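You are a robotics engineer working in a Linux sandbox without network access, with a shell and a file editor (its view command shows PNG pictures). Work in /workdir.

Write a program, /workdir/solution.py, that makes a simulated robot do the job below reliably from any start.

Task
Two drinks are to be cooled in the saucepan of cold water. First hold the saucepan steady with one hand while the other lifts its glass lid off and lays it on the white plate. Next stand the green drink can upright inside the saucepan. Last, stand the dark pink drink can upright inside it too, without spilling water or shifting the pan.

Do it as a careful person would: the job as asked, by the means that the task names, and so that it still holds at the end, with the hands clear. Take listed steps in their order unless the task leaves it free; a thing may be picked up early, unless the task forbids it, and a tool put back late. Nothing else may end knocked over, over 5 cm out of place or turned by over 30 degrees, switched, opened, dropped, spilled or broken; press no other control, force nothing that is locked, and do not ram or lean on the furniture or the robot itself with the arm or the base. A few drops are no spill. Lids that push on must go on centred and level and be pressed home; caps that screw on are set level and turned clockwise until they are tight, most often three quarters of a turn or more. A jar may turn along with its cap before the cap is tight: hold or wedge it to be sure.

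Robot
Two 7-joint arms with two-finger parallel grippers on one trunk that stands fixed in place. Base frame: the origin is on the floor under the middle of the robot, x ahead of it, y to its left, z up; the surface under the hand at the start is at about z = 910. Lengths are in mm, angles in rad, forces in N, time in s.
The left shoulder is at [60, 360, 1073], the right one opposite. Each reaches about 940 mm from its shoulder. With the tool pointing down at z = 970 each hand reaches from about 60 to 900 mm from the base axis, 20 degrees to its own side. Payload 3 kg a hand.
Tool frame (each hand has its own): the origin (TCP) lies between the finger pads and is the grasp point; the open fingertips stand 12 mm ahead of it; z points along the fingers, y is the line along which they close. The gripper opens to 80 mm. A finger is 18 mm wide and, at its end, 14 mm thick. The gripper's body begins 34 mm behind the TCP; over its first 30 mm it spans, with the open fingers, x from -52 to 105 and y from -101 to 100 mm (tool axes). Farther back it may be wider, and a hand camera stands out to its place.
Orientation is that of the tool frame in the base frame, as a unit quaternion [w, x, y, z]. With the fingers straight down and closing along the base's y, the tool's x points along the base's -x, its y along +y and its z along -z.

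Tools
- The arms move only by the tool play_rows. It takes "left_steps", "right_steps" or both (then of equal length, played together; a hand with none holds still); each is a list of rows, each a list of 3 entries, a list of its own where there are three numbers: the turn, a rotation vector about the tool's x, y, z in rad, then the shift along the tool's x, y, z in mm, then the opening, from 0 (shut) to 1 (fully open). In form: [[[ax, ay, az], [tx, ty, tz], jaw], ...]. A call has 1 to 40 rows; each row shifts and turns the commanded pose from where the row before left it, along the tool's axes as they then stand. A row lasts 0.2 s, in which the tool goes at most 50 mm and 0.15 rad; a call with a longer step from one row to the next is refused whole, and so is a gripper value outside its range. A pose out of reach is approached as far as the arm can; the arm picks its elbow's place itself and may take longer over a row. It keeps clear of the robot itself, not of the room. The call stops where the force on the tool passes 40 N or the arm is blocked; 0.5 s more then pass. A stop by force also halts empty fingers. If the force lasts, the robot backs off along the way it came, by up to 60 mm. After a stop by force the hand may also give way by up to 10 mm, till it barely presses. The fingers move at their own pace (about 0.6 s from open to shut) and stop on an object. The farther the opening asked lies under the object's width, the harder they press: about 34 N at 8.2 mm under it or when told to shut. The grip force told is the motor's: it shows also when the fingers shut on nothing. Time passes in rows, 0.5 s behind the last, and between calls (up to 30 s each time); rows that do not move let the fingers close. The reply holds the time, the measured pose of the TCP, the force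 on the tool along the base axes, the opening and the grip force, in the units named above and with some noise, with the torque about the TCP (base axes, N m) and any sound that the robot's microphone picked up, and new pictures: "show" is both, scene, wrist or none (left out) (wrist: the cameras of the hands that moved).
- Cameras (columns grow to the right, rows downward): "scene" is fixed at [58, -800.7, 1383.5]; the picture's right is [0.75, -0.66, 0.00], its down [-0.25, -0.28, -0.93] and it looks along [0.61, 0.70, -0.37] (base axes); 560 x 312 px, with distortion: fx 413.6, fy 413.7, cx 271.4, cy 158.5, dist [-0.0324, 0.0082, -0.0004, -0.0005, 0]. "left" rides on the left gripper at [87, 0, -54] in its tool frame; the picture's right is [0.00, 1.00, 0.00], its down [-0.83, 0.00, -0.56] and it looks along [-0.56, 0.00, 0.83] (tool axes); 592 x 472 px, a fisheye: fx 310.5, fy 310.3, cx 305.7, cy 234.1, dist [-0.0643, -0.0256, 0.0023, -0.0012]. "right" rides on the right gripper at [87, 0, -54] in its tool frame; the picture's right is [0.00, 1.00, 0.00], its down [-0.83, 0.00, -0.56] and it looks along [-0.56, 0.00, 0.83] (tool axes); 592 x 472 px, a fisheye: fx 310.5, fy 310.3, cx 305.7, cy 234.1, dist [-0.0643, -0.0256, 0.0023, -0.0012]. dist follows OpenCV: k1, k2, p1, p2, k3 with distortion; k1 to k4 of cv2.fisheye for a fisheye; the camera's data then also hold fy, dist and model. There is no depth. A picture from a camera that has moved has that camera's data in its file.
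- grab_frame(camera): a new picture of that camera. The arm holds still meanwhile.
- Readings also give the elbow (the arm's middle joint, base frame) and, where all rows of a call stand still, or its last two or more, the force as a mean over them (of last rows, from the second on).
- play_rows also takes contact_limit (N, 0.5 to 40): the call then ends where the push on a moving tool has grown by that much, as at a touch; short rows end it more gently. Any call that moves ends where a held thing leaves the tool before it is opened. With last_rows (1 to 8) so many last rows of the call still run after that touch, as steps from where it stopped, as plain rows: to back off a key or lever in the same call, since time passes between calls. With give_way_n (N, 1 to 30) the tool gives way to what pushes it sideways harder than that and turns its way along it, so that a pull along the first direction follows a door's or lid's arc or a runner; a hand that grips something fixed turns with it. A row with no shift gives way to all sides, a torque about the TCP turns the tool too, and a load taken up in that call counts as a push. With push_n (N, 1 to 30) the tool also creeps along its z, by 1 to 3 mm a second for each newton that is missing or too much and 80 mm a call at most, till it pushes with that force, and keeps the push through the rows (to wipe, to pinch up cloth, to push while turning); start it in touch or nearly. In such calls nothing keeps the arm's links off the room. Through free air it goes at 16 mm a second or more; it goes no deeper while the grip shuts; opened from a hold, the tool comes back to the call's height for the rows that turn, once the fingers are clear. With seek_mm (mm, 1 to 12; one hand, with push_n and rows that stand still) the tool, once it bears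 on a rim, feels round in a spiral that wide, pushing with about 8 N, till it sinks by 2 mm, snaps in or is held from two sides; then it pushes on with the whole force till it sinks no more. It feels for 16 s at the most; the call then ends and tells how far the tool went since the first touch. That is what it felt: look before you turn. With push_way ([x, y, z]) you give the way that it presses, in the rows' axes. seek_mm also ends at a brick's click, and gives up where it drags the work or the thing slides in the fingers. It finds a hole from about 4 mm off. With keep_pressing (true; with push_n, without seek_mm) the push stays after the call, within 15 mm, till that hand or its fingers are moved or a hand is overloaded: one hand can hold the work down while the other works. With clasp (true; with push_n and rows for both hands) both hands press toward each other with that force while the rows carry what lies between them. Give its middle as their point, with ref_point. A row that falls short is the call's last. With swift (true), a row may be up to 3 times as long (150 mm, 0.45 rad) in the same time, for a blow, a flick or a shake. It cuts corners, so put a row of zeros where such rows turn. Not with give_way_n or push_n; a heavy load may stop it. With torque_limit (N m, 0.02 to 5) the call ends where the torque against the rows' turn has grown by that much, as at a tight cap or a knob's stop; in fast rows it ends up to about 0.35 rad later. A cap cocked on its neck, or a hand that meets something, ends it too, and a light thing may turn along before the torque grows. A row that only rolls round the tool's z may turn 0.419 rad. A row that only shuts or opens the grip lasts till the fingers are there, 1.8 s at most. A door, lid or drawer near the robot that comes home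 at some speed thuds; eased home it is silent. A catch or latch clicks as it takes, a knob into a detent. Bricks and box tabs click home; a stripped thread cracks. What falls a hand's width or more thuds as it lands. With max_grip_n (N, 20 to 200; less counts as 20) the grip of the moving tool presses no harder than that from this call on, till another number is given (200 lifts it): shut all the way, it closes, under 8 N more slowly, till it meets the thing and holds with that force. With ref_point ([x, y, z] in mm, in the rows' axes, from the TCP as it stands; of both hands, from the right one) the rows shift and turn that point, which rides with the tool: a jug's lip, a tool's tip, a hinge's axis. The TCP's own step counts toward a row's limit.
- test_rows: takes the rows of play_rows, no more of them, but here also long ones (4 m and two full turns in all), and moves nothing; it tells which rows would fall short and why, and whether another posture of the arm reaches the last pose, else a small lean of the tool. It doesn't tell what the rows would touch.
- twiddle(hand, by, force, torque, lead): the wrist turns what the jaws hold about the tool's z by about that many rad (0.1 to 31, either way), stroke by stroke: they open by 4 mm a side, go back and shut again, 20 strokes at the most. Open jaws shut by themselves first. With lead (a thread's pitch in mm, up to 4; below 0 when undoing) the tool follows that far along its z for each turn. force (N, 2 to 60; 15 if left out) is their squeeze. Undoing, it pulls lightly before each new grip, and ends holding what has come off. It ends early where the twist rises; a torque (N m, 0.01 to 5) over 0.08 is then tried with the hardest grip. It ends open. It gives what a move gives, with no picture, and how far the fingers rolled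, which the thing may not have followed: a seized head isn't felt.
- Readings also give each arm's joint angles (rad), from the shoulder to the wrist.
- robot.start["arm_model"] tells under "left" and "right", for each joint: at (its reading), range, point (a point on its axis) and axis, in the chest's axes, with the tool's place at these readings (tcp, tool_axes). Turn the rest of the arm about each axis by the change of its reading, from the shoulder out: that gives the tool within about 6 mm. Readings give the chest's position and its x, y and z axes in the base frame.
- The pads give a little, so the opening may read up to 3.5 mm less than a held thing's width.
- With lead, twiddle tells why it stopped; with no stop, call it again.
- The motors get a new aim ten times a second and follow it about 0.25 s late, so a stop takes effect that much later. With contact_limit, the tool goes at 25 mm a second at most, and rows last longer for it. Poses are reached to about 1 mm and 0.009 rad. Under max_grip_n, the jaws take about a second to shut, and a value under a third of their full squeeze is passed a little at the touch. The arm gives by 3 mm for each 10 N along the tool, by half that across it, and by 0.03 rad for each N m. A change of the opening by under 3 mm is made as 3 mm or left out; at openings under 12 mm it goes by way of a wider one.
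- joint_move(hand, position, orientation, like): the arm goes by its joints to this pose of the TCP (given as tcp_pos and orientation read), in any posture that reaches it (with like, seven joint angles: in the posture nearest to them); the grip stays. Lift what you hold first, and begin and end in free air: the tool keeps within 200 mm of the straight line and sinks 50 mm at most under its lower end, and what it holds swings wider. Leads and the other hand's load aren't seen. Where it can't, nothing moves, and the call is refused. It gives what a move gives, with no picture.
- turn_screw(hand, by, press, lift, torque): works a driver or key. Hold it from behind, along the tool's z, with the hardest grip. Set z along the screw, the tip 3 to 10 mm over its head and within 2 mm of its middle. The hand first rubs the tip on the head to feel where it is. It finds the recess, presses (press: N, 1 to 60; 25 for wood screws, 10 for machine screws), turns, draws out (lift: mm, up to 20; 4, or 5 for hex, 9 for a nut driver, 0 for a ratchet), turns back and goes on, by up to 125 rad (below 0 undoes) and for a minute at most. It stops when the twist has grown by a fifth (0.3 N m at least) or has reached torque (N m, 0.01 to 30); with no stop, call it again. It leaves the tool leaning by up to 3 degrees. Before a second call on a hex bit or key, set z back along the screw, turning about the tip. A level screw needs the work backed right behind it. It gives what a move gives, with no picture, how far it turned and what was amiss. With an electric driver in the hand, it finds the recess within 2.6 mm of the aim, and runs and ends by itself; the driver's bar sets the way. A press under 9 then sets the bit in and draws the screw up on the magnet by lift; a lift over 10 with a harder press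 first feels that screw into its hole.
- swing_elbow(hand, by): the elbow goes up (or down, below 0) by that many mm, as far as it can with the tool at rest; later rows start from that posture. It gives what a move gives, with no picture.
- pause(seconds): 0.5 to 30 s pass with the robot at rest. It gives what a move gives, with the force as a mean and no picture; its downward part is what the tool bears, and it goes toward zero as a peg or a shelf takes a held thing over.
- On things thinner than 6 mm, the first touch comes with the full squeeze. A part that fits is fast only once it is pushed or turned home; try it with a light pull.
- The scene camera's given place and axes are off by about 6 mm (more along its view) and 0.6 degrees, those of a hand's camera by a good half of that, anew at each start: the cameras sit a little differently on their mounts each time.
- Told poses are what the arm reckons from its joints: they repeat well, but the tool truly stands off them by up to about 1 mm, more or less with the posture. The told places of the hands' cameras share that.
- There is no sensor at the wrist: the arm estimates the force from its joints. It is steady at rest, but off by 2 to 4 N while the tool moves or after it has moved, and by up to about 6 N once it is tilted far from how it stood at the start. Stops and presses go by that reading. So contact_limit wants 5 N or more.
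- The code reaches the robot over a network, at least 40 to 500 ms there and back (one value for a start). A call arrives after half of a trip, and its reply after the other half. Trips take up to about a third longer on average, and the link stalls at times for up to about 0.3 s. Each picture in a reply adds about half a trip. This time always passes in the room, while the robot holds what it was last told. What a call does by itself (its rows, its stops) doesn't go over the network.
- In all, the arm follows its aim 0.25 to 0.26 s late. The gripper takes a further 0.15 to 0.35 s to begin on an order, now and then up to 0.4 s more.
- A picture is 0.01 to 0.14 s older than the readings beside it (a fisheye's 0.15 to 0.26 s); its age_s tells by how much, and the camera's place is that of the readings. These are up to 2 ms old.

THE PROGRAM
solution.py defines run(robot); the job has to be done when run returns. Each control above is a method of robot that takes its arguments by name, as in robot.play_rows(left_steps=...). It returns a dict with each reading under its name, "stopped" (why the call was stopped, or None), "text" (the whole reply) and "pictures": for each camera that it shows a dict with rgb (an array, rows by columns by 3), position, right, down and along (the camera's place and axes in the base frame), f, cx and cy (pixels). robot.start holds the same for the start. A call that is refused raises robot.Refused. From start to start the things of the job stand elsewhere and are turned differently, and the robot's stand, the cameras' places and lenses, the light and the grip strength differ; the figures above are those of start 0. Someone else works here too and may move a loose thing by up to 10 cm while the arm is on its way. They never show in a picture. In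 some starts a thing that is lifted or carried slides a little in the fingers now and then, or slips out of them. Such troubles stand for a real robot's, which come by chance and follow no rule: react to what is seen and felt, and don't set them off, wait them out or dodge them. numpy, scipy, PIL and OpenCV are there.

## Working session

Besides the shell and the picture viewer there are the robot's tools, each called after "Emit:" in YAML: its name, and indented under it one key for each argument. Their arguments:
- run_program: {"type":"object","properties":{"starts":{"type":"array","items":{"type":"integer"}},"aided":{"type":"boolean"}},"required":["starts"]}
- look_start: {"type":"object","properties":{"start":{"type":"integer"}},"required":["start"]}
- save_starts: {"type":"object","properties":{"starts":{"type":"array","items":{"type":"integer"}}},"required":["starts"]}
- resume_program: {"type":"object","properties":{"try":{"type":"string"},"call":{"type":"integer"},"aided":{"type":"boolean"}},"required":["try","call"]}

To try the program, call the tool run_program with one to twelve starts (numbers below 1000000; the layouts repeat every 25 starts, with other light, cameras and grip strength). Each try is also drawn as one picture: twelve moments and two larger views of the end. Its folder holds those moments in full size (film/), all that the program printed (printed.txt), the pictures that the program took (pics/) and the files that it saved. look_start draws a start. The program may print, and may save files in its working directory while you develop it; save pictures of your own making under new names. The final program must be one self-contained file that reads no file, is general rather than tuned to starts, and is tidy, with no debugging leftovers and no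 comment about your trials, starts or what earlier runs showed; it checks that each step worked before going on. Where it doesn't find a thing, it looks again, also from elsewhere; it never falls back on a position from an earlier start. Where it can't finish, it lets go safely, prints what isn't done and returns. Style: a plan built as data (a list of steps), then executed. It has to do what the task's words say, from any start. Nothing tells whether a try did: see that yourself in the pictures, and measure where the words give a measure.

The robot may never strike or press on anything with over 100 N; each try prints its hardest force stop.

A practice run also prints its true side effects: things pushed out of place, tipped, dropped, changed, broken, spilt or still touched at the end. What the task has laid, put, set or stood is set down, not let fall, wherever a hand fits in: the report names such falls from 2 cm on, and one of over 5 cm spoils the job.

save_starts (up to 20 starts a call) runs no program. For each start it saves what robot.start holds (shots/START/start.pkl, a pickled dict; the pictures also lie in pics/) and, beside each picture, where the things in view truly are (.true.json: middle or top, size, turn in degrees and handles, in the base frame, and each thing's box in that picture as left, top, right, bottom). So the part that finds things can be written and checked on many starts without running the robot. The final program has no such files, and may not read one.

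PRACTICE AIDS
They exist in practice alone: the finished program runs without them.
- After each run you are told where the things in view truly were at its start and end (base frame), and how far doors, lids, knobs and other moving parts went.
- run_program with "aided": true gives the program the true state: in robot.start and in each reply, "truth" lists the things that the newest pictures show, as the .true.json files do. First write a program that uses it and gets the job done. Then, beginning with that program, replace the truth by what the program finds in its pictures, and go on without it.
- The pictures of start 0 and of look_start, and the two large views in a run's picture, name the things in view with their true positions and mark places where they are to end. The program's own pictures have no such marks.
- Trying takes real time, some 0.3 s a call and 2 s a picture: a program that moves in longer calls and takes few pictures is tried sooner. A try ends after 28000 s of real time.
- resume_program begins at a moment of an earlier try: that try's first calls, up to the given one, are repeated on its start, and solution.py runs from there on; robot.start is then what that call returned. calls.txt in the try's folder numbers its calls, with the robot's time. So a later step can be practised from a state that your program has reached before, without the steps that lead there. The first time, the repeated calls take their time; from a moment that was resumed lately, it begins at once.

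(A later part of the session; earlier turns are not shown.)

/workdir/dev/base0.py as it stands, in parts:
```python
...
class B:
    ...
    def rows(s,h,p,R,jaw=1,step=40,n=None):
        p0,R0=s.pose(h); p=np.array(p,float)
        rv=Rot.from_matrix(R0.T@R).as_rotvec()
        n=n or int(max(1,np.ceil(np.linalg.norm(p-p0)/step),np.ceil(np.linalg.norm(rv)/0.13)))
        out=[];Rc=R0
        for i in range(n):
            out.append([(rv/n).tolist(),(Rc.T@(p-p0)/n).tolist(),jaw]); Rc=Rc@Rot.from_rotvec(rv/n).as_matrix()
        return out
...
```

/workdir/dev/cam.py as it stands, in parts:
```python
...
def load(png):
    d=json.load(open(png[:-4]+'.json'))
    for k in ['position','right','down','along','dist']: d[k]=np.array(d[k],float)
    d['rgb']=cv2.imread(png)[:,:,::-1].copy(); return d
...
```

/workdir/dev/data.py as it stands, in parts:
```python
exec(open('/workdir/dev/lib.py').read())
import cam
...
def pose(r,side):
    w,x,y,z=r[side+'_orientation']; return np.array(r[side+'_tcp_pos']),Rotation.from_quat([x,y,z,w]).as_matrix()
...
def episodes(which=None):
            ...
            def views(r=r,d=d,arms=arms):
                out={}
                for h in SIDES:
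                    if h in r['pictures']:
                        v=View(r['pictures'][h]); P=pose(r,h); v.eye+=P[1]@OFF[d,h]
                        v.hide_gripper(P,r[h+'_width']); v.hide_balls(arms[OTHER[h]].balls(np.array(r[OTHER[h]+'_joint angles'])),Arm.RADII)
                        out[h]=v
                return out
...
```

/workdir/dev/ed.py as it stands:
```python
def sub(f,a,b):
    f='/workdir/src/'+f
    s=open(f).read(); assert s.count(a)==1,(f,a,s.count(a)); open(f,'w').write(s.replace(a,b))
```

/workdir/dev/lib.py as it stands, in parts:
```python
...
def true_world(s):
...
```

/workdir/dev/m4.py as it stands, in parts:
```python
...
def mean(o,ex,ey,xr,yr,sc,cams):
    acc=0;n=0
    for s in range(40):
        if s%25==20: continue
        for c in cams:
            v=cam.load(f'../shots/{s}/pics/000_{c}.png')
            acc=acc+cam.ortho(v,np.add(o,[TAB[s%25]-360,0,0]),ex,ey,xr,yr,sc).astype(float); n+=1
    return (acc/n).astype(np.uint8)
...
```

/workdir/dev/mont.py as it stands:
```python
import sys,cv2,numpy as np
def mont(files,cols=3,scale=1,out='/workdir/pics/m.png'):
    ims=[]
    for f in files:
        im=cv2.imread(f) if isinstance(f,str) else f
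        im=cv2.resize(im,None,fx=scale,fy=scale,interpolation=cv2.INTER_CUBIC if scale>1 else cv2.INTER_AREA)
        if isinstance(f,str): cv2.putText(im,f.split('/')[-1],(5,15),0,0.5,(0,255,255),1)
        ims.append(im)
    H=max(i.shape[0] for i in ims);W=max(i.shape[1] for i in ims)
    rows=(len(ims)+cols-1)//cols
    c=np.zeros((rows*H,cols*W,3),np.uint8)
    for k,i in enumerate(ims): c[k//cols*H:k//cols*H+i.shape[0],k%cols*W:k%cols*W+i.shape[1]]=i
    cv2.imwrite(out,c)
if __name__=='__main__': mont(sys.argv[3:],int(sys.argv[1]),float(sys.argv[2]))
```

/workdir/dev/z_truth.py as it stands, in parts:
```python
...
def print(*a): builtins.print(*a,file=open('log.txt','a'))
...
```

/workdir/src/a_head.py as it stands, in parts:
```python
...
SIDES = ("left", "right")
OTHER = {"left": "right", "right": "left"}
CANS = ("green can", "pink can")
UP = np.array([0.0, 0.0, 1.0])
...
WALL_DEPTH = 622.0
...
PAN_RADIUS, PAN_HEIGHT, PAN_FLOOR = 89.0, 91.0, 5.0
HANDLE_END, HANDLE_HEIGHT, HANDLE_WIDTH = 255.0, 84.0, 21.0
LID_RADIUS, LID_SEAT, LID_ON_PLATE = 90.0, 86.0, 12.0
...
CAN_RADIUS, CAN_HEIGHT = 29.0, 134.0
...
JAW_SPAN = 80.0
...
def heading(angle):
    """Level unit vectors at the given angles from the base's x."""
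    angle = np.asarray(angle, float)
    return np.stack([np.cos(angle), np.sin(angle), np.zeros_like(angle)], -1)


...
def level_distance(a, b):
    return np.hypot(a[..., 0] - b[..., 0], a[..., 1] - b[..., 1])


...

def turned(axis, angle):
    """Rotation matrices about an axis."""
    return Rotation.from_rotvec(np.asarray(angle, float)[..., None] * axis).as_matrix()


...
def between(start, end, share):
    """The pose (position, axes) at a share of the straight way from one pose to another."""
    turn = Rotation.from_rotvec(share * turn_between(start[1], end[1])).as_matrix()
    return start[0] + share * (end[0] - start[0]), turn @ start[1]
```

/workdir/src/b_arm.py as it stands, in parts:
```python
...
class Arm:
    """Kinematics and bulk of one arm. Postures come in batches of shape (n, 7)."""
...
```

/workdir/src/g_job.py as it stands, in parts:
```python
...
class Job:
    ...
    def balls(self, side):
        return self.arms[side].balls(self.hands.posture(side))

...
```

View /workdir/pics/m.png

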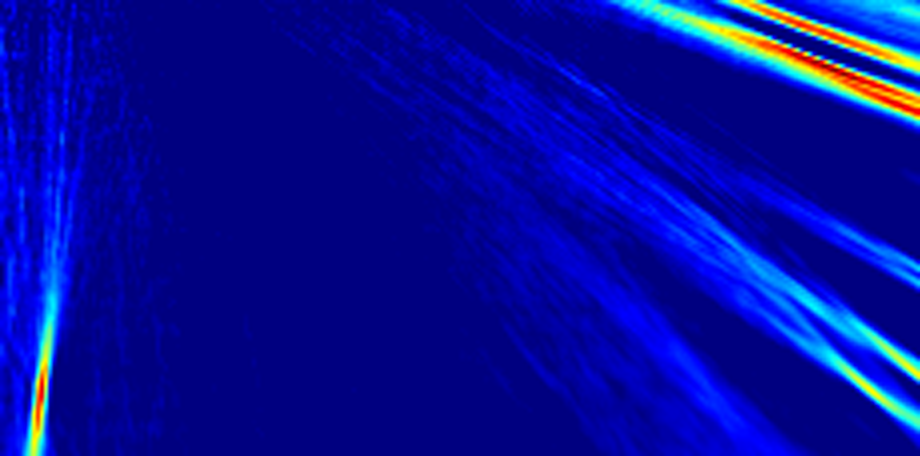

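```bash
cd /workdir && cat > src/e_vision.py <<'E'
# ---------------------------------------------------------------- pictures

def blurred(image, sigma):
    return cv2.GaussianBlur(image, (0, 0), sigma)


def edge_field(rgb):
    """Edges as vectors at twice their normal's angle, whose length nears 1 with their contrast."""
    image = blurred(np.sqrt(np.float32(rgb) + 6), 0.9)
    across, down = (cv2.Sobel(image, cv2.CV_32F, dx, 1 - dx, scale=1 / 8) for dx in (1, 0))
    field = np.stack([(across ** 2 - down ** 2).mean(-1), 2 * (across * down).mean(-1)], -1)
    contrast = np.sqrt((across ** 2 + down ** 2).mean(-1, keepdims=True)) + 1e-6
    return field / (contrast * (contrast + 0.35))


def tint_maps(rgb):
    """For each telling colour, how much each pixel speaks for (1) or against (-1) it."""
    image = blurred(np.float32(rgb), 1.0) + 6
    red, green, blue = np.moveaxis(np.log(image), -1, 0)
    light = green - np.median(green[green > np.log(14)])

    def all_over(*margins):
        return np.clip(np.minimum.reduce(margins) / 0.12, 0, 1)

    lime = all_over(green - red - 0.05, green - blue - 0.1)
    berry = all_over(red - green - 0.2, blue - green + 0.08)
    return {"green": lime - berry, "pink": berry - lime,
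            "floor": all_over(red - green - 0.25, green - blue - 0.05),
            "white": np.clip(2 * light - 0.5, -1, 1), "black": np.clip(-2 * light - 0.5, -1, 1)}


class View:
    """A hand camera's picture, ready to be compared with outlines."""

    FIELD = 1.05  # the lens sees this far off its axis

    def __init__(self, picture, tool):
        self.camera, self.tool = picture, tool
        self.eye = np.array(picture["position"], float)
        self.axes = np.array([picture[key] for key in ("right", "down", "along")], float).T
        field = edge_field(picture["rgb"])
        self.edges = {"fine": field - 0.5 * blurred(field, 3),
                      "coarse": 1.5 * blurred(field, 2.5) - 0.75 * blurred(field, 8)}
        self.tints = tint_maps(picture["rgb"])
        self.free = np.zeros(field.shape[:2], np.float32)  # 1 where the robot hides nothing
        self.free[3:-3, 3:-3] = 1

    def project(self, points):
        """Pixel coordinates; points outside the lens's field land far outside the picture."""
        x, y, z = np.moveaxis(np.float32((points - self.eye) @ self.axes), -1, 0)
        f, fy, cx, cy, terms = (np.float32(self.camera[key]) for key in ("f", "fy", "cx", "cy", "dist"))
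        off_axis = np.hypot(x, y) + 1e-6
        angle = np.arctan2(off_axis, z)
        radius = np.where(angle < self.FIELD, angle + angle ** 3 * np.polyval(terms[::-1], angle ** 2), 3)
        return np.float32(np.stack([f * radius * x / off_axis + cx, fy * radius * y / off_axis + cy], -1))

    def hide(self, polygon):
        cv2.fillPoly(self.free, [np.int32(self.project(polygon))], 0)

    def hide_gripper(self, width):
        finger = np.array([(68, -30), (68, -22), (56, -5), (56, 11), (31, 11), (31, -28)], float)
        half = np.vstack([(0, -50), (120, -50), (120, -31), finger - [(JAW_SPAN - width) / 2, 0]])
        corners = np.insert(np.vstack([half, half[::-1] * [-1, 1]]), 0, 9, axis=1)
        position, axes = self.tool
        self.hide(position + np.linspace(corners[:-1], corners[1:], 8, axis=1).reshape(-1, 3) @ axes.T)

    def hide_balls(self, centres, radii):
        for centre, radius in zip(centres, radii):
            ray = centre - self.eye
            if ray @ self.axes[:, 2] > radius:
                first = unit(np.cross(ray, self.axes[:, 0]))
                plane = [first, unit(np.cross(ray, first)), ray]
                self.hide(centre + radius * heading(np.arange(12) * np.pi / 6) @ plane)

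    def read(self, image, pixels):
        return cv2.remap(image, pixels, None, cv2.INTER_LINEAR)

    def match(self, points, tangents, grain):
        """How well edges run through points (n, m, 3) along tangents, and whether each is in view."""
        pixels = self.project(points)
        u, v = np.moveaxis(unit(self.project(points + tangents) - pixels), -1, 0)
        field, seen = self.read(self.edges[grain], pixels), self.read(self.free, pixels)
        return seen * (field[..., 0] * (v * v - u * u) - field[..., 1] * 2 * u * v), seen

    def tint(self, name, points):
        """The mean of a tint over points (n, m, 3); hidden ones count as nought."""
        return self.read(self.tints[name] * self.free, self.project(points)).mean(1)


# Edges of a fully open finger, in tool axes.
FINGER_EDGES = np.array([((9, 48.6, 8), (9, 48.6, -6)), ((9, 54, 8), (9, 54, -6)), ((9, 53, 8.5), (9, 39, 8.5)),
                         ((9, 55.4, -7), (9, 66.2, -22.5)), ((9, 66.2, -23), (9, 66.2, -31)),
                         ((9, 48, -6.5), (-9, 48, -6.2))])


def camera_offset(view):
    """How far a hand's camera sits from its told place, in tool axes, to judge by the open fingers."""
    edges = np.vstack([FINGER_EDGES, FINGER_EDGES * [1, -1, 1]])
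    points = np.linspace(edges[:, 0], edges[:, 1], 6).reshape(-1, 3)
    tangents = np.tile(unit(edges[:, 1] - edges[:, 0]), (6, 1))
    position, axes = view.tool
    best = np.zeros(3)
    for step, count in ((0.8, 15), (0.15, 5)):
        offsets = best + step * lattice(*[range(-count, count + 1)] * 3)
        match, _ = view.match(position + (points - offsets[:, None]) @ axes.T, tangents @ axes.T, "fine")
        best = offsets[match.sum(1).argmax()]
    return best


# ---------------------------------------------------------------- finding things
# A shape judges states, rows of (x, y, z, yaw), in a view. For each it returns the evidence
# that it stands there, and the share of it that the view would show.

@dataclass
class Round:
    """The shape of a thing that is round about an axis. All pairs are (radius, height)."""
    rings: tuple  # circles that show all round
    arcs: tuple = ()  # circles that show on the side that faces the camera
    wall: tuple = ()  # points of the contour of its wall
    skin: tuple = ()  # circles on which its tint shows
    tint: str = ""
    lying: bool = False

    def circles(self, states, eye, pairs, shares, facing):
        """Points on circles, at shares of a half turn, or of the facing side, from the camera's side."""
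        axis = heading(states[:, None, 3]) if self.lying else UP
        base = states[:, None, :3] + self.lying * (CAN_RADIUS * UP - CAN_HEIGHT / 2 * axis)
        side = np.cross(axis, eye - base)
        distance = np.linalg.norm(side, axis=-1, keepdims=True) + 1e-6
        side, front = side / distance, np.cross(side / distance, axis)
        radius, height = np.repeat(pairs, len(shares), 0).T[..., None]
        extent = np.arccos(np.minimum(1, radius / distance)) if facing else np.pi
        angle = extent * np.tile(shares, len(pairs))[:, None]
        cos, sin = np.cos(angle), np.sin(angle)
        weights = np.minimum(1, extent * np.ones_like(radius))[..., 0]
        return base + height * axis + radius * (cos * front + sin * side), cos * side - sin * front, axis, weights

    def judge(self, view, states, grain):
        evidence, shown, count = 0, 0, 0
        for pairs, shares in ((self.rings, np.linspace(-1, 1, 21)[1:]), (self.arcs, np.linspace(-0.8, 0.8, 7)),
                              (self.wall, (-1, 1))):
            if pairs:
                points, tangents, axis, weights = self.circles(states, view.eye, pairs, shares, pairs is not self.rings)
                match, seen = view.match(points, axis if pairs is self.wall else tangents, grain)
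                evidence, shown = evidence + (weights * match).sum(1), shown + (weights * seen).sum(1)
                count += seen.shape[1]
        evidence, shown = evidence / count, shown / count
        if self.skin:
            facing = self.tint in ("green", "pink")
            points = self.circles(states, view.eye, self.skin, np.linspace(-0.85, 0.85, 7), facing)[0]
            evidence += 0.15 * shown * np.tanh(4 * view.tint(self.tint, points))
        return evidence, shown


class Handle:
    """The shape of the pan's handle: a flat bar with round sides."""

    def judge(self, view, states, grain):
        reach = np.linspace(112, HANDLE_END - 12, 20)[:, None]
        along, across = heading(states[:, None, 3]), heading(states[:, None, 3] + np.pi / 2)
        spine = states[:, None, :3] + reach * along + handle_height(reach) * UP
        normal = np.cross(along, view.eye - spine)
        wide, thick = 7 + reach / 55, 5.0
        section = unit(np.stack([wide[:, 0] * (normal * across).sum(-1), thick * normal[..., 2]], -1))
        contour = wide * section[..., :1] * across + thick * section[..., 1:] * UP
        match, seen = view.match(np.hstack([spine + contour, spine - contour]), along, grain)
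        return match.mean(1), seen.mean(1)


class Counter:
    """The shape of the counter: a state is a point of its front edge and the way to the wall."""

    LINES = ((0, 0, 1.0), (WALL_DEPTH, 0, 0.4), (580, 242, 0.3), (580, 268, 0.3))  # depth, height, weight

    def judge(self, view, states, grain):
        inward, along = heading(states[:, None, 3]), heading(states[:, None, 3] + np.pi / 2)
        abreast = ((view.eye - states[:, None, :3]) * along).sum(-1, keepdims=True)
        edge = states[:, None, :3] + (abreast + np.linspace(-400, 400, 30)[:, None]) * along
        evidence = 0.3 * (view.tint("floor", edge - 25 * inward) - 2 * view.tint("floor", edge + 25 * inward))
        shown = 0
        for depth, height, weight in self.LINES:
            match, seen = view.match(edge + depth * inward + height * UP, along, "coarse" if depth else grain)
            evidence, shown = evidence + weight * match.mean(1), shown + weight * seen.mean(1)
        return evidence, shown


def can_shape(name, lowest=0.0, lying=False):
    """The shape of a can, without what lies under a height."""
    def over(pairs):
        return tuple(pair for pair in pairs if pair[1] > lowest)

    wall = [(CAN_RADIUS, height) for height in np.linspace(lowest + 14, 116, 12)]
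    return Round(((24.3, 134.5),), over([(28, 116.5), (29, 19), (27.5, 7)]), tuple(wall), tuple(wall[1:-1:2]),
                 name.split()[0], lying)


PLATE = Round(((99.5, 20.5),), skin=((85, 17), (50, 8)), tint="white")
LID = Round(((82, 14), (90, 10.5), (20.3, 56.5)), ((19, 48), (12, 32)), skin=((12, 57),), tint="black")
OPEN_PAN = Round(((88.5, 91.5), (83.5, 88)), ((85, 5),), tuple((87, height) for height in range(15, 85, 15)))


def overall(evidence, shown):
    """A score from several views: little that is shown makes for little certainty."""
    return np.sum(evidence, 0) / (np.sum(shown, 0) + 0.3)


def refine(view, shape, state, free):
    """The state nearby that fits one view best, with its evidence and the share shown."""
    pixel = np.linalg.norm(view.eye - state[:3] - 60 * UP) / view.camera["f"]
    steps = pixel * np.array([1, 1, 1, 1 / 180])
    for scale, count in ((1.2, 5), (0.35, 2)):
        spans = [range(-count, count + 1) if axis in free else [0] for axis in "xyzw"]
        states = state + scale * steps * lattice(*spans)
        evidence, shown = shape.judge(view, states, "fine")
        best = overall([evidence], [shown]).argmax()
        state = states[best]
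    return state, evidence[best], shown[best], max(evidence[best], 1e-3) ** 3 / pixel ** 3


def fit(views, shape, states, free="xy"):
    """The best of many states, refined along the free axes (w is the yaw), and its score."""
    scores = np.concatenate([overall(*zip(*[shape.judge(view, part, "coarse") for view in views]))
                             for part in np.array_split(states, 1 + len(states) // 2000)])
    fits = []
    for _ in range(5):
        peak = states[scores.argmax()]
        scores[np.linalg.norm((states - peak) * [1, 1, 1, 180], axis=1) < 12] = -1
        refined, evidence, shown, trust = zip(*[refine(view, shape, peak, free) for view in views])
        fits.append((np.average(refined, 0, trust), overall(evidence, shown)))
    return max(fits, key=lambda found: found[1])


def states_round(point, reach, step, yaws=(0,)):
    """States on a level grid within some reach of a point."""
    span = np.arange(-reach, reach + 1, step)
    offsets = lattice(span, span, [0], yaws)
    return np.append(point, 0) + offsets[np.hypot(offsets[:, 0], offsets[:, 1]) <= reach]


E
python3 - <<'E'
import sys; sys.path.insert(0,'/workdir/dev')
from ed import sub
sub('a_head.py','''def turned(axis, angle):''','''def unit(vectors):
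    return vectors / (np.linalg.norm(vectors, axis=-1, keepdims=True) + 1e-9)


def lattice(*spans):
    """All combinations of the given coordinates, as rows."""
    return np.stack(np.meshgrid(*spans, indexing="ij"), -1).reshape(-1, len(spans)).astype(float)


def handle_height(reach):
    """The height of the handle's middle at a distance from the pan's axis."""
    return HANDLE_HEIGHT + 0.16 * np.maximum(0, reach - 190)


def turned(axis, angle):''')
sub('a_head.py','255.0, 84.0, 21.0','255.0, 83.0, 21.0')
E
sed -i "s/v=View(r\['pictures'\]\[h\]); P=pose(r,h);/P=pose(r,h); v=View(r['pictures'][h],P);/; s/v.hide_gripper(P,/v.hide_gripper(/" dev/data.py
cat > dev/v7.py <<'E'
exec(open('/workdir/dev/data.py').read())
rng=np.random.default_rng(0); out=[]
for s,tag,r,T,seen,views in episodes([int(a) for a in sys.argv[2:]]):
    w=tag.split()[0]; n=tag[len(w)+1:]
    todo={'survey':['plate','lid','handle',*CANS],'start':[]}.get(w)
    if todo is None:
        if w in('hover','near','at'): todo=['lid','handle'] if n=='pan' else [n]
        elif w in ('above','low'): todo=['plate'] if n=='lid' else ['pan']
        elif w=='away': todo=[n,'pan']
        else: todo=[]
    if not todo: continue
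    V=list(views().values())
    for k in todo:
        t=time.time()
        if k=='handle':
            p=T['pan']; S=states_round(p.foot,0,1,np.arange(-np.pi,np.pi,0.015)); st,sc=fit(V,Handle(),S,'w'); d=(S[:,3]-p.yaw+np.pi)%(2*np.pi)-np.pi
            err=abs((st[3]-p.yaw+np.pi)%(2*np.pi)-np.pi)*180; fs=fit(V,Handle(),S[abs(d)>.25],'w')[1]
        else:
            f=T[k].foot; sunk=k in CANS and level_distance(f,T['pan'].foot)<80
            shape={'plate':PLATE,'lid':LID,'pan':OPEN_PAN}.get(k) or can_shape(k,70*sunk)
            step=np.clip(min(np.linalg.norm(v.eye-f-60*UP) for v in V)/70,2.5,7)
            S=states_round(f+np.append(rng.uniform(-20,20,2),0),110,step); st,sc=fit(V,shape,S); err=level_distance(st,f); t=time.time()-t
            fs=fit(V,shape,S[level_distance(S,f)>35])[1]
        out.append((s,tag,k,err,sc,fs,t))
pickle.dump(out,open(f'dev/res{sys.argv[1]}.pkl','wb'))
E
cat > dev/v7s.py <<'E'
import pickle,numpy as np,collections
o=pickle.load(open('dev/resa.pkl','rb'))+pickle.load(open('dev/resb.pkl','rb'))
G=collections.defaultdict(list)
for s,tag,k,e,sc,fs,t in o: G[tag.replace('green ','').replace('pink ',''),k.split()[-1]].append((e,sc,fs,min(t,99),s))
for k,v in G.items():
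    v=np.array(v); print(f"{k[0]:10s}{k[1]:7s} n{len(v)} err med {np.median(v[:,0]):.1f} max {v[:,0].max():.1f}(s{v[v[:,0].argmax(),4]:.0f}) | sc min {v[:,1].min():.2f}(s{v[v[:,1].argmin(),4]:.0f}) med {np.median(v[:,1]):.2f} | false max {v[:,2].max():.2f} med {np.median(v[:,2]):.2f} margin {(v[:,1]-v[:,2]).min():.2f} t{v[:,3].mean():.1f}")
E
export OMP_NUM_THREADS=1; time (python3 dev/v7.py a 0 1 2 3 4 5 6 & python3 dev/v7.py b 7 12 14 16 20 24; wait); python3 dev/v7s.py
```

```text
survey    plate   n13 err med 1.7 max 5.7(s5) | sc min 0.49(s24) med 0.53 | false max 0.29 med 0.25 margin 0.22 t0.0
survey    lid     n13 err med 1.3 max 3.5(s5) | sc min 0.35(s14) med 0.38 | false max 0.23 med 0.21 margin 0.12 t0.1
survey    handle  n13 err med 1.0 max 5.6(s20) | sc min 0.19(s20) med 0.29 | false max 0.13 med 0.06 margin 0.14 t99.0
survey    can     n26 err med 2.0 max 10.9(s5) | sc min 0.23(s7) med 0.44 | false max 0.29 med 0.23 margin 0.07 t0.1
hover pan lid     n12 err med 2.3 max 7.6(s2) | sc min 0.27(s7) med 0.35 | false max 0.23 med 0.21 margin 0.05 t0.1
hover pan handle  n12 err med 0.9 max 2.0(s12) | sc min 0.24(s0) med 0.30 | false max 0.18 med 0.08 margin 0.06 t99.0
near pan  lid     n12 err med 19.7 max 123.1(s14) | sc min 0.08(s3) med 0.18 | false max 0.24 med 0.16 margin 0.00 t0.0
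near pan  handle  n12 err med 1.2 max 3.4(s12) | sc min 0.24(s14) med 0.28 | false max 0.24 med 0.12 margin 0.07 t99.0
at pan    lid     n12 err med 92.8 max 117.2(s1) | sc min 0.01(s5) med 0.08 | false max 0.24 med 0.08 margin 0.00 t0.0
at pan    handle  n12 err med 2.4 max 523.1(s7) | sc min 0.21(s3) med 0.24 | false max 0.27 med 0.16 margin 0.00 t99.0
hover lid lid     n12 err med 0.7 max 3.3(s5) | sc min 0.34(s2) med 0.37 | false max 0.22 med 0.19 margin 0.15 t0.1
near lid  lid     n12 err med 0.8 max 2.0(s5) | sc min 0.33(s5) med 0.37 | false max 0.21 med 0.19 margin 0.12 t0.1
at lid    lid     n11 err med 1.2 max 10.0(s12) | sc min 0.22(s12) med 0.34 | false max 0.22 med 0.19 margin 0.03 t0.1
above lid plate   n11 err med 1.5 max 3.7(s5) | sc min 0.23(s24) med 0.44 | false max 0.34 med 0.22 margin 0.07 t0.1
low lid   plate   n11 err med 23.6 max 97.6(s24) | sc min 0.12(s24) med 0.19 | false max 0.19 med 0.16 margin -0.01 t0.0
away lid  lid     n11 err med 1.2 max 2.6(s7) | sc min 0.25(s0) med 0.41 | false max 0.21 med 0.17 margin 0.09 t0.1
away lid  pan     n11 err med 5.0 max 121.3(s0) | sc min 0.11(s0) med 0.20 | false max 0.16 med 0.11 margin 0.00 t0.1
hover can can     n18 err med 0.9 max 4.5(s5) | sc min 0.31(s24) med 0.47 | false max 0.27 med 0.22 margin 0.10 t0.1
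near can  can     n18 err med 1.5 max 11.5(s16) | sc min 0.26(s5) med 0.40 | false max 0.28 med 0.21 margin 0.05 t0.1
at can    can     n18 err med 0.8 max 12.6(s16) | sc min 0.26(s20) med 0.34 | false max 0.29 med 0.23 margin 0.04 t0.1
above can pan     n14 err med 1.5 max 4.9(s5) | sc min 0.20(s4) med 0.25 | false max 0.14 med 0.10 margin 0.09 t0.1
low can   pan     n14 err med 2.2 max 104.3(s24) | sc min 0.08(s24) med 0.17 | false max 0.12 med 0.10 margin 0.00 t0.1
away can  can     n14 err med 1.0 max 2.9(s5) | sc min 0.37(s2) med 0.44 | false max 0.25 med 0.20 margin 0.16 t0.1
away can  pan     n14 err med 1.6 max 4.8(s5) | sc min 0.22(s5) med 0.29 | false max 0.14 med 0.12 margin 0.10 t0.1
real	0m30.370s
user	0m52.185s
sys	0m0.678s
```

```bash
cd /workdir && cat >> dev/data.py <<'E'
def draw(v,shape,states,cols=((0,255,0),(0,0,255),(255,0,0))):
    im=v.camera['rgb'][:,:,::-1].copy(); im=np.uint8(255*(im/255)**.7); im[v.free==0]//=2
    for st,c in zip(states,cols):
        class Spy:
            eye=v.eye
            def match(s,P,t,g):
                for u in v.project(P)[0]: cv2.circle(im,tuple(np.int32(u*8)),10,c,-1,cv2.LINE_AA,3)
                return v.match(P,t,g)
            def tint(s,*a): return v.tint(*a)
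        shape.judge(Spy(),np.array([st],float),'fine')
    return im
E
cat > dev/v8.py <<'E'
exec(open('/workdir/dev/data.py').read())
o=pickle.load(open('dev/resa.pkl','rb'))+pickle.load(open('dev/resb.pkl','rb'))
bad=[(s,tag,k) for s,tag,k,e,sc,fs,t in o if (e>3.5 or sc-fs<0.06) and tag.split()[0] in ('near','at') and 'pan' not in tag]
print(bad); ims=[]
for s,tag,r,T,seen,views in episodes([b[0] for b in bad]):
    for b in bad:
        if b[:2]==(s,tag):
            k=b[2]; V=list(views().values()); f=T[k].foot; shape=LID if k=='lid' else can_shape(k)
            st,sc=fit(V,shape,states_round(f,110,2.5)); print(b,st[:3]-f,sc,fit(V,shape,states_round(f,0,1))[1])
            ims.append(draw(V[0],shape,[np.append(f,0),st]))
mont(ims[:6],3)
E
python3 dev/v8.py
```

```text
[(2, 'near green can', 'green can'), (4, 'near green can', 'green can'), (5, 'at lid', 'lid'), (5, 'near pink can', 'pink can'), (5, 'at pink can', 'pink can'), (12, 'at lid', 'lid'), (16, 'near green can', 'green can'), (16, 'at green can', 'green can')]
(12, 'at lid', 'lid') [-6.45 10.94 -0.  ] 0.21696739825349332 0.20764635890210648
(16, 'near green can', 'green can') [10.51 -4.23  0.  ] 0.31831380813079474 0.32536421048306147
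(16, 'at green can', 'green can') [12.7  -0.34  0.  ] 0.2834723187753787 0.2542920600737165
(2, 'near green can', 'green can') [ 2.96 -1.71  0.  ] 0.3313139360949132 0.3313139360949132
(4, 'near green can', 'green can') [1.39 0.84 0.  ] 0.2971088087638102 0.29752808980114714
(5, 'at lid', 'lid') [-2.07 -0.3  -0.  ] 0.2489459521743215 0.24881613833961425
(5, 'near pink can', 'pink can') [-1.86 -0.49  0.  ] 0.26097964665841467 0.26097964665841467
(5, 'at pink can', 'pink can') [-0.43 -0.25  0.  ] 0.2808864036071226 0.2808864036071226
```

View /workdir/pics/m.png

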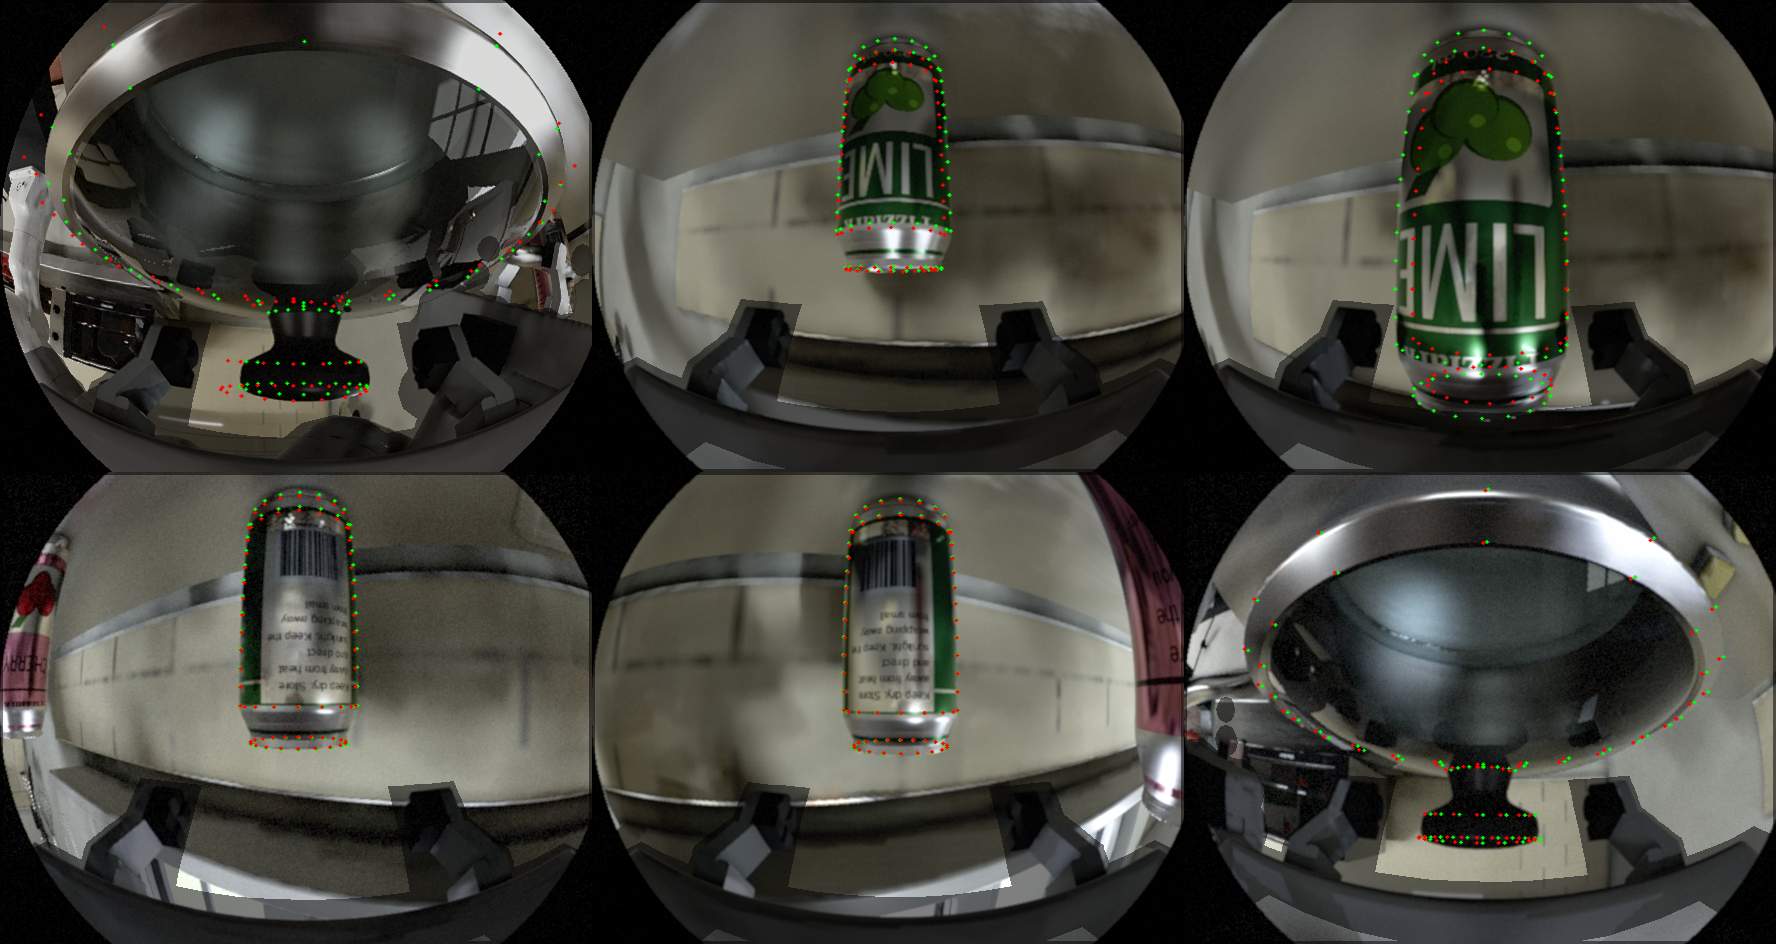

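```bash
cd /workdir && python3 - <<'E'
import sys; sys.path.insert(0,'/workdir/dev')
from ed import sub
f='e_vision.py'
sub(f,'''        field = edge_field(picture["rgb"])
        self.edges = {"fine": field - 0.5 * blurred(field, 3),
                      "coarse": 1.5 * blurred(field, 2.5) - 0.75 * blurred(field, 8)}
        self.tints = tint_maps(picture["rgb"])
        self.free = np.zeros(field.shape[:2], np.float32)  # 1 where the robot hides nothing
        self.free[3:-3, 3:-3] = 1
''','''        self.field, self.spread_fields = edge_field(picture["rgb"]), {}
        self.tints = tint_maps(picture["rgb"])
        self.free = np.zeros(self.field.shape[:2], np.float32)  # 1 where the robot hides nothing
        self.free[3:-45, 3:-3] = 1

    def pixel_size(self, point):
        return np.linalg.norm(self.eye - point) / self.camera["f"]

    def edges(self, grain):
        """The edges, spread over so many pixels, less the texture round them."""
        sigma = np.ceil(2 * grain) / 2
        if sigma not in self.spread_fields:
            spread = blurred(self.field, sigma) - 0.5 * blurred(self.field, 2 + 2.5 * sigma)
            self.spread_fields[sigma] = spread * np.float32(np.hypot(1, sigma / 2.5))
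        return self.spread_fields[sigma]
''')
sub(f,'self.read(self.edges[grain], pixels)','self.read(self.edges(grain), pixels)')
sub(f,'''        half = np.vstack([(0, -50), (120, -50), (120, -31), finger''','''        half = np.vstack([(0, -70), (130, -70), (130, -30), finger''')
sub(f,'''tangents @ axes.T, "fine")''','''tangents @ axes.T, 0.5)''')
sub(f,'''"coarse" if depth else grain''','''3 if depth else grain''')
sub(f,'''            evidence += 0.15 * shown * np.tanh(4 * view.tint(self.tint, points))
''','''            evidence += 0.15 * shown * np.tanh(5 * view.tint(self.tint, points))
        if self.skin and self.wall:
            halo = self.circles(states, view.eye, np.add(self.skin, (4, 0)), (-1, 1), True)[0]
            evidence -= 0.25 * np.maximum(0, view.tint(self.tint, halo))
''')
sub(f,'''            facing = self.tint in ("green", "pink")
            points = self.circles(states, view.eye, self.skin, np.linspace(-0.85, 0.85, 7), facing)[0]''','''            points = self.circles(states, view.eye, self.skin, np.linspace(-0.85, 0.85, 7), bool(self.wall))[0]''')
sub(f,'''    pixel = np.linalg.norm(view.eye - state[:3] - 60 * UP) / view.camera["f"]
    steps = pixel * np.array([1, 1, 1, 1 / 180])
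    for scale, count in ((1.2, 5), (0.35, 2)):''','''    pixel = view.pixel_size(state[:3] + 60 * UP)
    steps = max(pixel, 0.8) * np.array([1, 1, 1, 1 / 180])
    for scale, count in ((1.2, 5), (0.35, 2)):''')
sub(f,'''shape.judge(view, states, "fine")''','''shape.judge(view, states, 0.55 / pixel)''')
sub(f,'''    scores = np.concatenate([overall(*zip(*[shape.judge(view, part, "coarse") for view in views]))
''','''    grains = [max(2.5, 2.2 / view.pixel_size(states[:, :3].mean(0) + 60 * UP)) for view in views]
    scores = np.concatenate([overall(*zip(*[shape.judge(view, part, grain) for view, grain in zip(views, grains)]))
''')
E
sed -i 's/step=np.clip(min.*$/step=5/' dev/v7.py
export OMP_NUM_THREADS=1; time (python3 dev/v7.py a 0 1 2 3 4 5 6 & python3 dev/v7.py b 7 12 14 16 20 24; wait); python3 dev/v7s.py
cat > dev/v9.py <<'E'
exec(open('/workdir/dev/data.py').read())
for s in range(int(sys.argv[1]),int(sys.argv[2])):
    r,w=true_world(s); arms={h:Arm(h,r) for h in SIDES}; V=[]; t=time.time()
    for h in SIDES:
        v=View(r['pictures'][h],pose(r,h)); v.eye+=v.tool[1]@camera_offset(v); v.hide_gripper(80); v.hide_balls(arms[OTHER[h]].balls(np.array(r[OTHER[h]+'_joint angles'])),Arm.RADII); V.append(v)
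    G=lattice(np.arange(100,700,6),np.arange(-1.3,1.3,0.015)); S=np.column_stack([G[:,:1]*heading(G[:,1])+910*UP,G[:,1]])
    st,sc=fit(V,Counter(),S,'xyw'); m=f"{s:2d} cnt {np.degrees(st[3]):5.1f} {st[:3]@heading(st[3])-w.edge:4.0f} {sc:.2f}"
    for k,shape,z in (('plate',PLATE,910),('lid',LID,996),*[(c,can_shape(c),910) for c in CANS]):
        S=lattice(np.arange(200,1100,7),np.arange(-700,900,7),[z],[0]); d=w.depth(S[:,:3]); S=S[(d>20)&(d<600)]
        st,sc=fit(V,shape,S); fs=fit(V,shape,S[level_distance(S,w.things[k].foot)>50])[1]; m+=f" | {k[:5]} {level_distance(st,w.things[k].foot):3.0f} {sc:.2f}/{fs:.2f}"
    print(m,'%.0fs'%(time.time()-t),flush=True)
E
python3 dev/v9.py 0 13 > /tmp/a & python3 dev/v9.py 13 26 > /tmp/b; wait; cat /tmp/a /tmp/b
```

```text
survey    plate   n13 err med 1.8 max 5.8(s5) | sc min 0.49(s24) med 0.54 | false max 0.29 med 0.25 margin 0.22 t0.0
survey    lid     n13 err med 1.2 max 3.1(s1) | sc min 0.34(s14) med 0.38 | false max 0.21 med 0.21 margin 0.14 t0.1
survey    handle  n13 err med 1.1 max 5.6(s20) | sc min 0.18(s20) med 0.28 | false max 0.13 med 0.06 margin 0.14 t99.0
survey    can     n26 err med 2.2 max 11.1(s5) | sc min 0.22(s7) med 0.44 | false max 0.29 med 0.23 margin 0.06 t0.1
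hover pan lid     n12 err med 2.1 max 6.2(s7) | sc min 0.28(s7) med 0.34 | false max 0.22 med 0.20 margin 0.06 t0.1
hover pan handle  n12 err med 1.3 max 3.7(s12) | sc min 0.24(s0) med 0.29 | false max 0.18 med 0.08 margin 0.06 t99.0
near pan  lid     n12 err med 22.5 max 123.8(s14) | sc min 0.08(s3) med 0.17 | false max 0.25 med 0.16 margin 0.00 t0.0
near pan  handle  n12 err med 1.2 max 3.1(s12) | sc min 0.26(s14) med 0.29 | false max 0.24 med 0.12 margin 0.10 t99.0
at pan    lid     n12 err med 94.5 max 121.3(s1) | sc min 0.02(s5) med 0.08 | false max 0.24 med 0.08 margin 0.00 t0.0
at pan    handle  n12 err med 1.6 max 531.0(s7) | sc min 0.20(s2) med 0.25 | false max 0.29 med 0.15 margin 0.00 t99.0
hover lid lid     n12 err med 0.7 max 3.0(s5) | sc min 0.35(s2) med 0.36 | false max 0.21 med 0.18 margin 0.17 t0.1
near lid  lid     n12 err med 0.7 max 2.2(s5) | sc min 0.34(s5) med 0.36 | false max 0.20 med 0.19 margin 0.16 t0.1
at lid    lid     n11 err med 0.8 max 1.5(s5) | sc min 0.25(s12) med 0.34 | false max 0.31 med 0.19 margin 0.02 t0.1
above lid plate   n11 err med 0.5 max 3.6(s5) | sc min 0.20(s24) med 0.46 | false max 0.34 med 0.21 margin 0.08 t0.1
low lid   plate   n11 err med 19.4 max 56.2(s24) | sc min 0.10(s12) med 0.17 | false max 0.21 med 0.16 margin -0.01 t0.0
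away lid  lid     n11 err med 1.0 max 3.1(s7) | sc min 0.25(s0) med 0.42 | false max 0.21 med 0.16 margin 0.04 t0.1
away lid  pan     n11 err med 3.4 max 121.3(s0) | sc min 0.10(s0) med 0.20 | false max 0.16 med 0.10 margin 0.00 t0.1
hover can can     n18 err med 0.8 max 4.5(s5) | sc min 0.32(s24) med 0.48 | false max 0.24 med 0.19 margin 0.14 t0.1
near can  can     n18 err med 1.3 max 3.2(s4) | sc min 0.28(s5) med 0.40 | false max 0.26 med 0.18 margin 0.07 t0.1
at can    can     n18 err med 0.9 max 2.0(s20) | sc min 0.26(s16) med 0.36 | false max 0.30 med 0.20 margin 0.02 t0.1
above can pan     n14 err med 1.4 max 4.7(s5) | sc min 0.19(s4) med 0.25 | false max 0.13 med 0.09 margin 0.09 t0.1
low can   pan     n14 err med 1.3 max 109.2(s24) | sc min 0.07(s4) med 0.18 | false max 0.11 med 0.09 margin 0.00 t0.0
away can  can     n14 err med 1.0 max 3.2(s5) | sc min 0.36(s1) med 0.44 | false max 0.24 med 0.19 margin 0.15 t0.1
away can  pan     n14 err med 1.4 max 4.7(s5) | sc min 0.21(s5) med 0.28 | false max 0.14 med 0.11 margin 0.10 t0.1
 0 cnt   0.0    1 0.45 | plate   2 0.56/0.24 | lid   1 0.37/0.21 | green   1 0.54/0.25 | pink    1 0.45/0.28 5s
 1 cnt  -0.4    1 0.23 | plate   1 0.54/0.25 | lid   4 0.38/0.22 | green   1 0.44/0.20 | pink    2 0.42/0.22 5s
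 2 cnt  -0.1   -2 0.25 | plate   2 0.62/0.27 | lid 674 0.22/0.22 | green   1 0.41/0.24 | pink    1 0.43/0.19 5s
 3 cnt  -0.1    2 0.35 | plate   3 0.57/0.27 | lid   2 0.40/0.22 | green   2 0.52/0.23 | pink    4 0.49/0.28 5s
 4 cnt  -0.5   -1 0.41 | plate   1 0.54/0.24 | lid   2 0.42/0.23 | green   5 0.38/0.24 | pink    3 0.45/0.18 5s
 5 cnt   0.2   -3 0.46 | plate   4 0.55/0.22 | lid   3 0.36/0.23 | green   8 0.44/0.23 | pink   14 0.32/0.20 5s
 6 cnt  -0.2   -1 0.36 | plate   1 0.53/0.22 | lid   2 0.38/0.21 | green   0 0.50/0.22 | pink    1 0.47/0.24 5s
 7 cnt  -0.1   -2 0.40 | plate   4 0.54/0.22 | lid   2 0.34/0.20 | green   4 0.49/0.17 | pink    3 0.35/0.24 5s
 8 cnt  -0.1   -3 0.28 | plate   3 0.49/0.26 | lid 848 0.23/0.23 | green   3 0.39/0.17 | pink    4 0.38/0.17 5s
 9 cnt   0.1    1 0.36 | plate   1 0.57/0.24 | lid   0 0.39/0.21 | green   5 0.37/0.29 | pink    3 0.41/0.17 5s
10 cnt   0.2   -2 0.34 | plate   4 0.51/0.25 | lid   1 0.29/0.22 | green   3 0.49/0.18 | pink    4 0.45/0.26 5s
11 cnt   0.4    3 0.41 | plate   1 0.51/0.26 | lid   1 0.39/0.23 | green   1 0.55/0.25 | pink    1 0.49/0.29 5s
12 cnt  -0.2    0 0.54 | plate   1 0.52/0.25 | lid   1 0.40/0.22 | green   0 0.48/0.23 | pink    2 0.33/0.24 5s
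13 cnt  -0.1   -1 0.37 | plate   1 0.56/0.26 | lid   1 0.31/0.23 | green   0 0.44/0.22 | pink    2 0.46/0.20 5s
14 cnt   0.2   -2 0.34 | plate   6 0.53/0.25 | lid   2 0.39/0.21 | green   2 0.52/0.18 | pink    5 0.41/0.29 5s
15 cnt   0.3   -9 0.16 | plate   2 0.41/0.26 | lid   2 0.32/0.21 | green   2 0.31/0.17 | pink    3 0.38/0.16 5s
16 cnt  -0.3   -1 0.23 | plate   2 0.44/0.22 | lid   2 0.37/0.23 | green   4 0.34/0.20 | pink    2 0.46/0.19 5s
17 cnt   0.3    2 0.43 | plate   3 0.50/0.27 | lid   3 0.37/0.23 | green   3 0.36/0.27 | pink    6 0.52/0.18 5s
18 cnt  -0.1   -1 0.36 | plate   1 0.54/0.25 | lid   1 0.34/0.21 | green   1 0.50/0.22 | pink    1 0.38/0.25 5s
19 cnt   1.2   -2 0.23 | plate   1 0.54/0.22 | lid   1 0.37/0.21 | green   1 0.42/0.16 | pink    2 0.41/0.16 5s
20 cnt -44.7   93 0.31 | plate   1 0.49/0.22 | lid   4 0.34/0.24 | green   1 0.43/0.17 | pink    4 0.33/0.18 4s
21 cnt   0.1    0 0.30 | plate   1 0.55/0.24 | lid   1 0.37/0.22 | green   0 0.49/0.19 | pink    2 0.35/0.23 5s
22 cnt  -0.4   -3 0.44 | plate   2 0.55/0.23 | lid   1 0.40/0.20 | green   2 0.32/0.23 | pink    2 0.41/0.20 5s
23 cnt   0.0    1 0.30 | plate   3 0.58/0.21 | lid   2 0.30/0.24 | green   3 0.42/0.22 | pink    2 0.39/0.17 5s
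24 cnt   0.2    0 0.44 | plate   0 0.36/0.22 | lid   1 0.37/0.23 | green   3 0.51/0.19 | pink   92 0.26/0.26 5s
25 cnt   0.2   -1 0.43 | plate   2 0.53/0.26 | lid   1 0.34/0.22 | green   3 0.45/0.17 | pink    1 0.37/0.19 5s
real	0m23.838s
user	0m40.754s
sys	0m0.711s
```

```bash
cd /workdir && cat > dev/v10.py <<'E'
exec(open('/workdir/dev/data.py').read())
line={}
for s,tag,r,T,seen,views in episodes():
    w=tag.split()[0]; n=tag[len(w)+1:]
    if w=='at' and n!='pan': side=list(r['pictures'])[0]; P=pose(r,side); off=(T[n].foot-P[0])@P[1]
    if w not in ('raised','via','above'): continue
    V=views(); P=pose(r,side); f=P[0]+P[1]@off; shape=LID if n=='lid' else can_shape(n)
    S=np.append(f,0)+lattice([-3,0,3],[-3,0,3],np.arange(-36,5,2),[0])
    a,sa=fit([V[side]],shape,S,'xyz'); b,sb=fit(list(V.values()),shape,S,'xyz'); t=T[n].foot
    line.setdefault((s,n),[f"lean{np.degrees(np.arccos(-P[1][2,2])):2.0f}"]).append(f"true {t[2]-f[2]:3.0f},{level_distance(t,f):.0f} own {a[2]-t[2]:3.0f},{level_distance(a,t):.0f} {sa:.2f} both {b[2]-t[2]:3.0f},{level_distance(b,t):.0f} {sb:.2f}")
for k,v in line.items(): print(f'{k[0]:2d} {k[1][:3]}',' | '.join(v))
E
OMP_NUM_THREADS=1 python3 dev/v10.py
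```

```text
 0 lid lean18 | true   0,1 own -15,3 0.26 both -15,3 0.26 | true  -0,1 own  -5,10 0.30 both  -5,10 0.29 | true  -1,1 own  -6,1 0.28 both  -6,1 0.29
 0 gre lean19 | true  -0,1 own   0,1 0.42 both   0,1 0.48 | true  -1,1 own   4,1 0.44 both   4,1 0.47 | true  -0,1 own   0,1 0.37 both   0,1 0.38
 0 pin lean13 | true  -1,1 own   0,1 0.47 both   0,1 0.48 | true  -1,2 own   0,1 0.46 both   0,1 0.48 | true   0,1 own  -1,2 0.39 both  -1,2 0.44
 1 lid lean 2 | true  -1,1 own   0,1 0.32 both   0,1 0.32 | true  -4,1 own   2,1 0.36 both   2,1 0.36 | true  -3,2 own  -7,8 0.27 both  -7,8 0.27
 1 gre lean 7 | true  -0,1 own   1,1 0.40 both   1,1 0.45 | true  -0,1 own   1,1 0.40 both   1,1 0.44 | true   0,1 own -17,8 0.34 both -17,8 0.37
 1 pin lean22 | true  -1,0 own   3,1 0.36 both   3,1 0.46 | true   0,1 own   2,2 0.34 both   2,2 0.42 | true  -1,1 own   0,2 0.34 both   0,2 0.38
12 lid lean32 | true  -0,0 own   0,1 0.27 both   0,1 0.27 | true  -1,0 own  -2,2 0.25 both  -2,2 0.25 | true  -1,0 own  -0,1 0.26 both  -0,1 0.28
12 gre lean15 | true   0,1 own   0,1 0.41 both   0,1 0.48
16 lid lean 0 | true  -1,1 own   1,1 0.34 both   1,1 0.34 | true   0,0 own   0,1 0.40 both   0,1 0.40 | true  -2,1 own  -0,1 0.38 both  -0,1 0.38
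16 gre lean46 | true  -0,1 own   1,1 0.34 both   1,1 0.38 | true  -4,1 own   0,0 0.36 both   0,0 0.43 | true -10,1 own  -3,3 0.35 both  -4,3 0.38
 2 lid lean 0 | true  -1,1 own   0,1 0.34 both   0,1 0.33 | true  -1,1 own   1,1 0.38 both   1,1 0.37 | true  -1,1 own   2,1 0.36 both   2,1 0.36
 2 gre lean56 | true  -0,1 own   2,2 0.33 both   2,2 0.36 | true  -1,1 own   2,1 0.33 both   1,1 0.44 | true  -0,1 own   1,2 0.33 both   1,2 0.40
 2 pin lean 6 | true -23,1 own  -0,0 0.41 both  -0,0 0.46
20 lid lean 0 | true  -0,1 own  -0,1 0.35 both  -0,1 0.35 | true  -1,1 own   1,1 0.39 both   1,1 0.39 | true  -1,1 own   1,0 0.34 both   1,0 0.32
20 gre lean 0 | true  -1,1 own   0,1 0.40 both   0,1 0.45 | true  -0,1 own  -1,1 0.38 both  -0,1 0.44 | true  -0,1 own   0,1 0.32 both   0,1 0.40
20 pin lean28 | true  -0,0 own  -1,1 0.31 both  -1,1 0.35 | true  -1,1 own   0,2 0.32 both   1,2 0.36 | true  -1,1 own   6,1 0.29 both   1,2 0.39
24 lid lean21 | true   0,1 own   1,1 0.32 both   1,1 0.33 | true   0,1 own  -1,3 0.30 both  -1,3 0.30 | true   0,1 own  -3,9 0.31 both  -3,9 0.32
24 gre lean22 | true  -0,0 own  -7,4 0.31 both  -7,4 0.41 | true   0,0 own  -6,4 0.36 both  -6,4 0.40 | true  -1,0 own  -7,6 0.34 both  -2,4 0.37
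24 pin lean31 | true  -0,1 own   4,1 0.33 both   4,1 0.37 | true  -0,1 own -12,10 0.30 both   6,4 0.35 | true  -0,1 own   4,1 0.29 both   3,1 0.37
 3 lid lean19 | true   0,0 own  -0,1 0.35 both  -0,1 0.35 | true  -7,1 own   3,2 0.30 both   3,2 0.30 | true  -7,2 own   2,1 0.28 both   2,1 0.28
 3 gre lean 2 | true   0,0 own   1,1 0.42 both   1,1 0.50
 4 lid lean10 | true  -1,1 own   1,1 0.34 both   1,1 0.34 | true  -1,1 own   1,1 0.36 both   1,1 0.37 | true  -1,1 own   1,1 0.38 both   1,1 0.38
 4 gre lean57 | true  -0,1 own   1,1 0.32 both   1,1 0.32 | true   0,1 own   1,1 0.34 both   1,1 0.39 | true  -0,0 own   3,2 0.33 both   3,2 0.39
 4 pin lean14 | true  -0,1 own   0,1 0.37 both   0,1 0.44 | true  -0,1 own   0,1 0.37 both   0,1 0.43 | true  -1,1 own   1,3 0.33 both   0,2 0.38
 5 lid lean33 | true  -1,0 own   1,1 0.29 both   1,1 0.29 | true  -1,1 own  -0,2 0.29 both  -0,2 0.29 | true  -0,1 own   1,1 0.28 both   1,1 0.28
 5 gre lean26 | true   1,1 own -10,2 0.38 both   0,2 0.47 | true   0,1 own   0,2 0.40 both  -8,6 0.43 | true  -0,1 own  -7,1 0.36 both  -7,1 0.40
 5 pin lean45 | true  -0,1 own  -1,1 0.37 both  -1,1 0.41 | true  -1,1 own  -1,0 0.35 both  -0,0 0.40 | true  -1,0 own   1,1 0.31 both  -5,2 0.35
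 7 lid lean 9 | true  -0,1 own   1,1 0.32 both   1,1 0.32 | true  -1,1 own   1,2 0.29 both   1,2 0.30 | true   0,1 own  -9,2 0.28 both  -9,2 0.30
 7 gre lean11 | true -22,2 own   0,1 0.38 both   1,1 0.43
```

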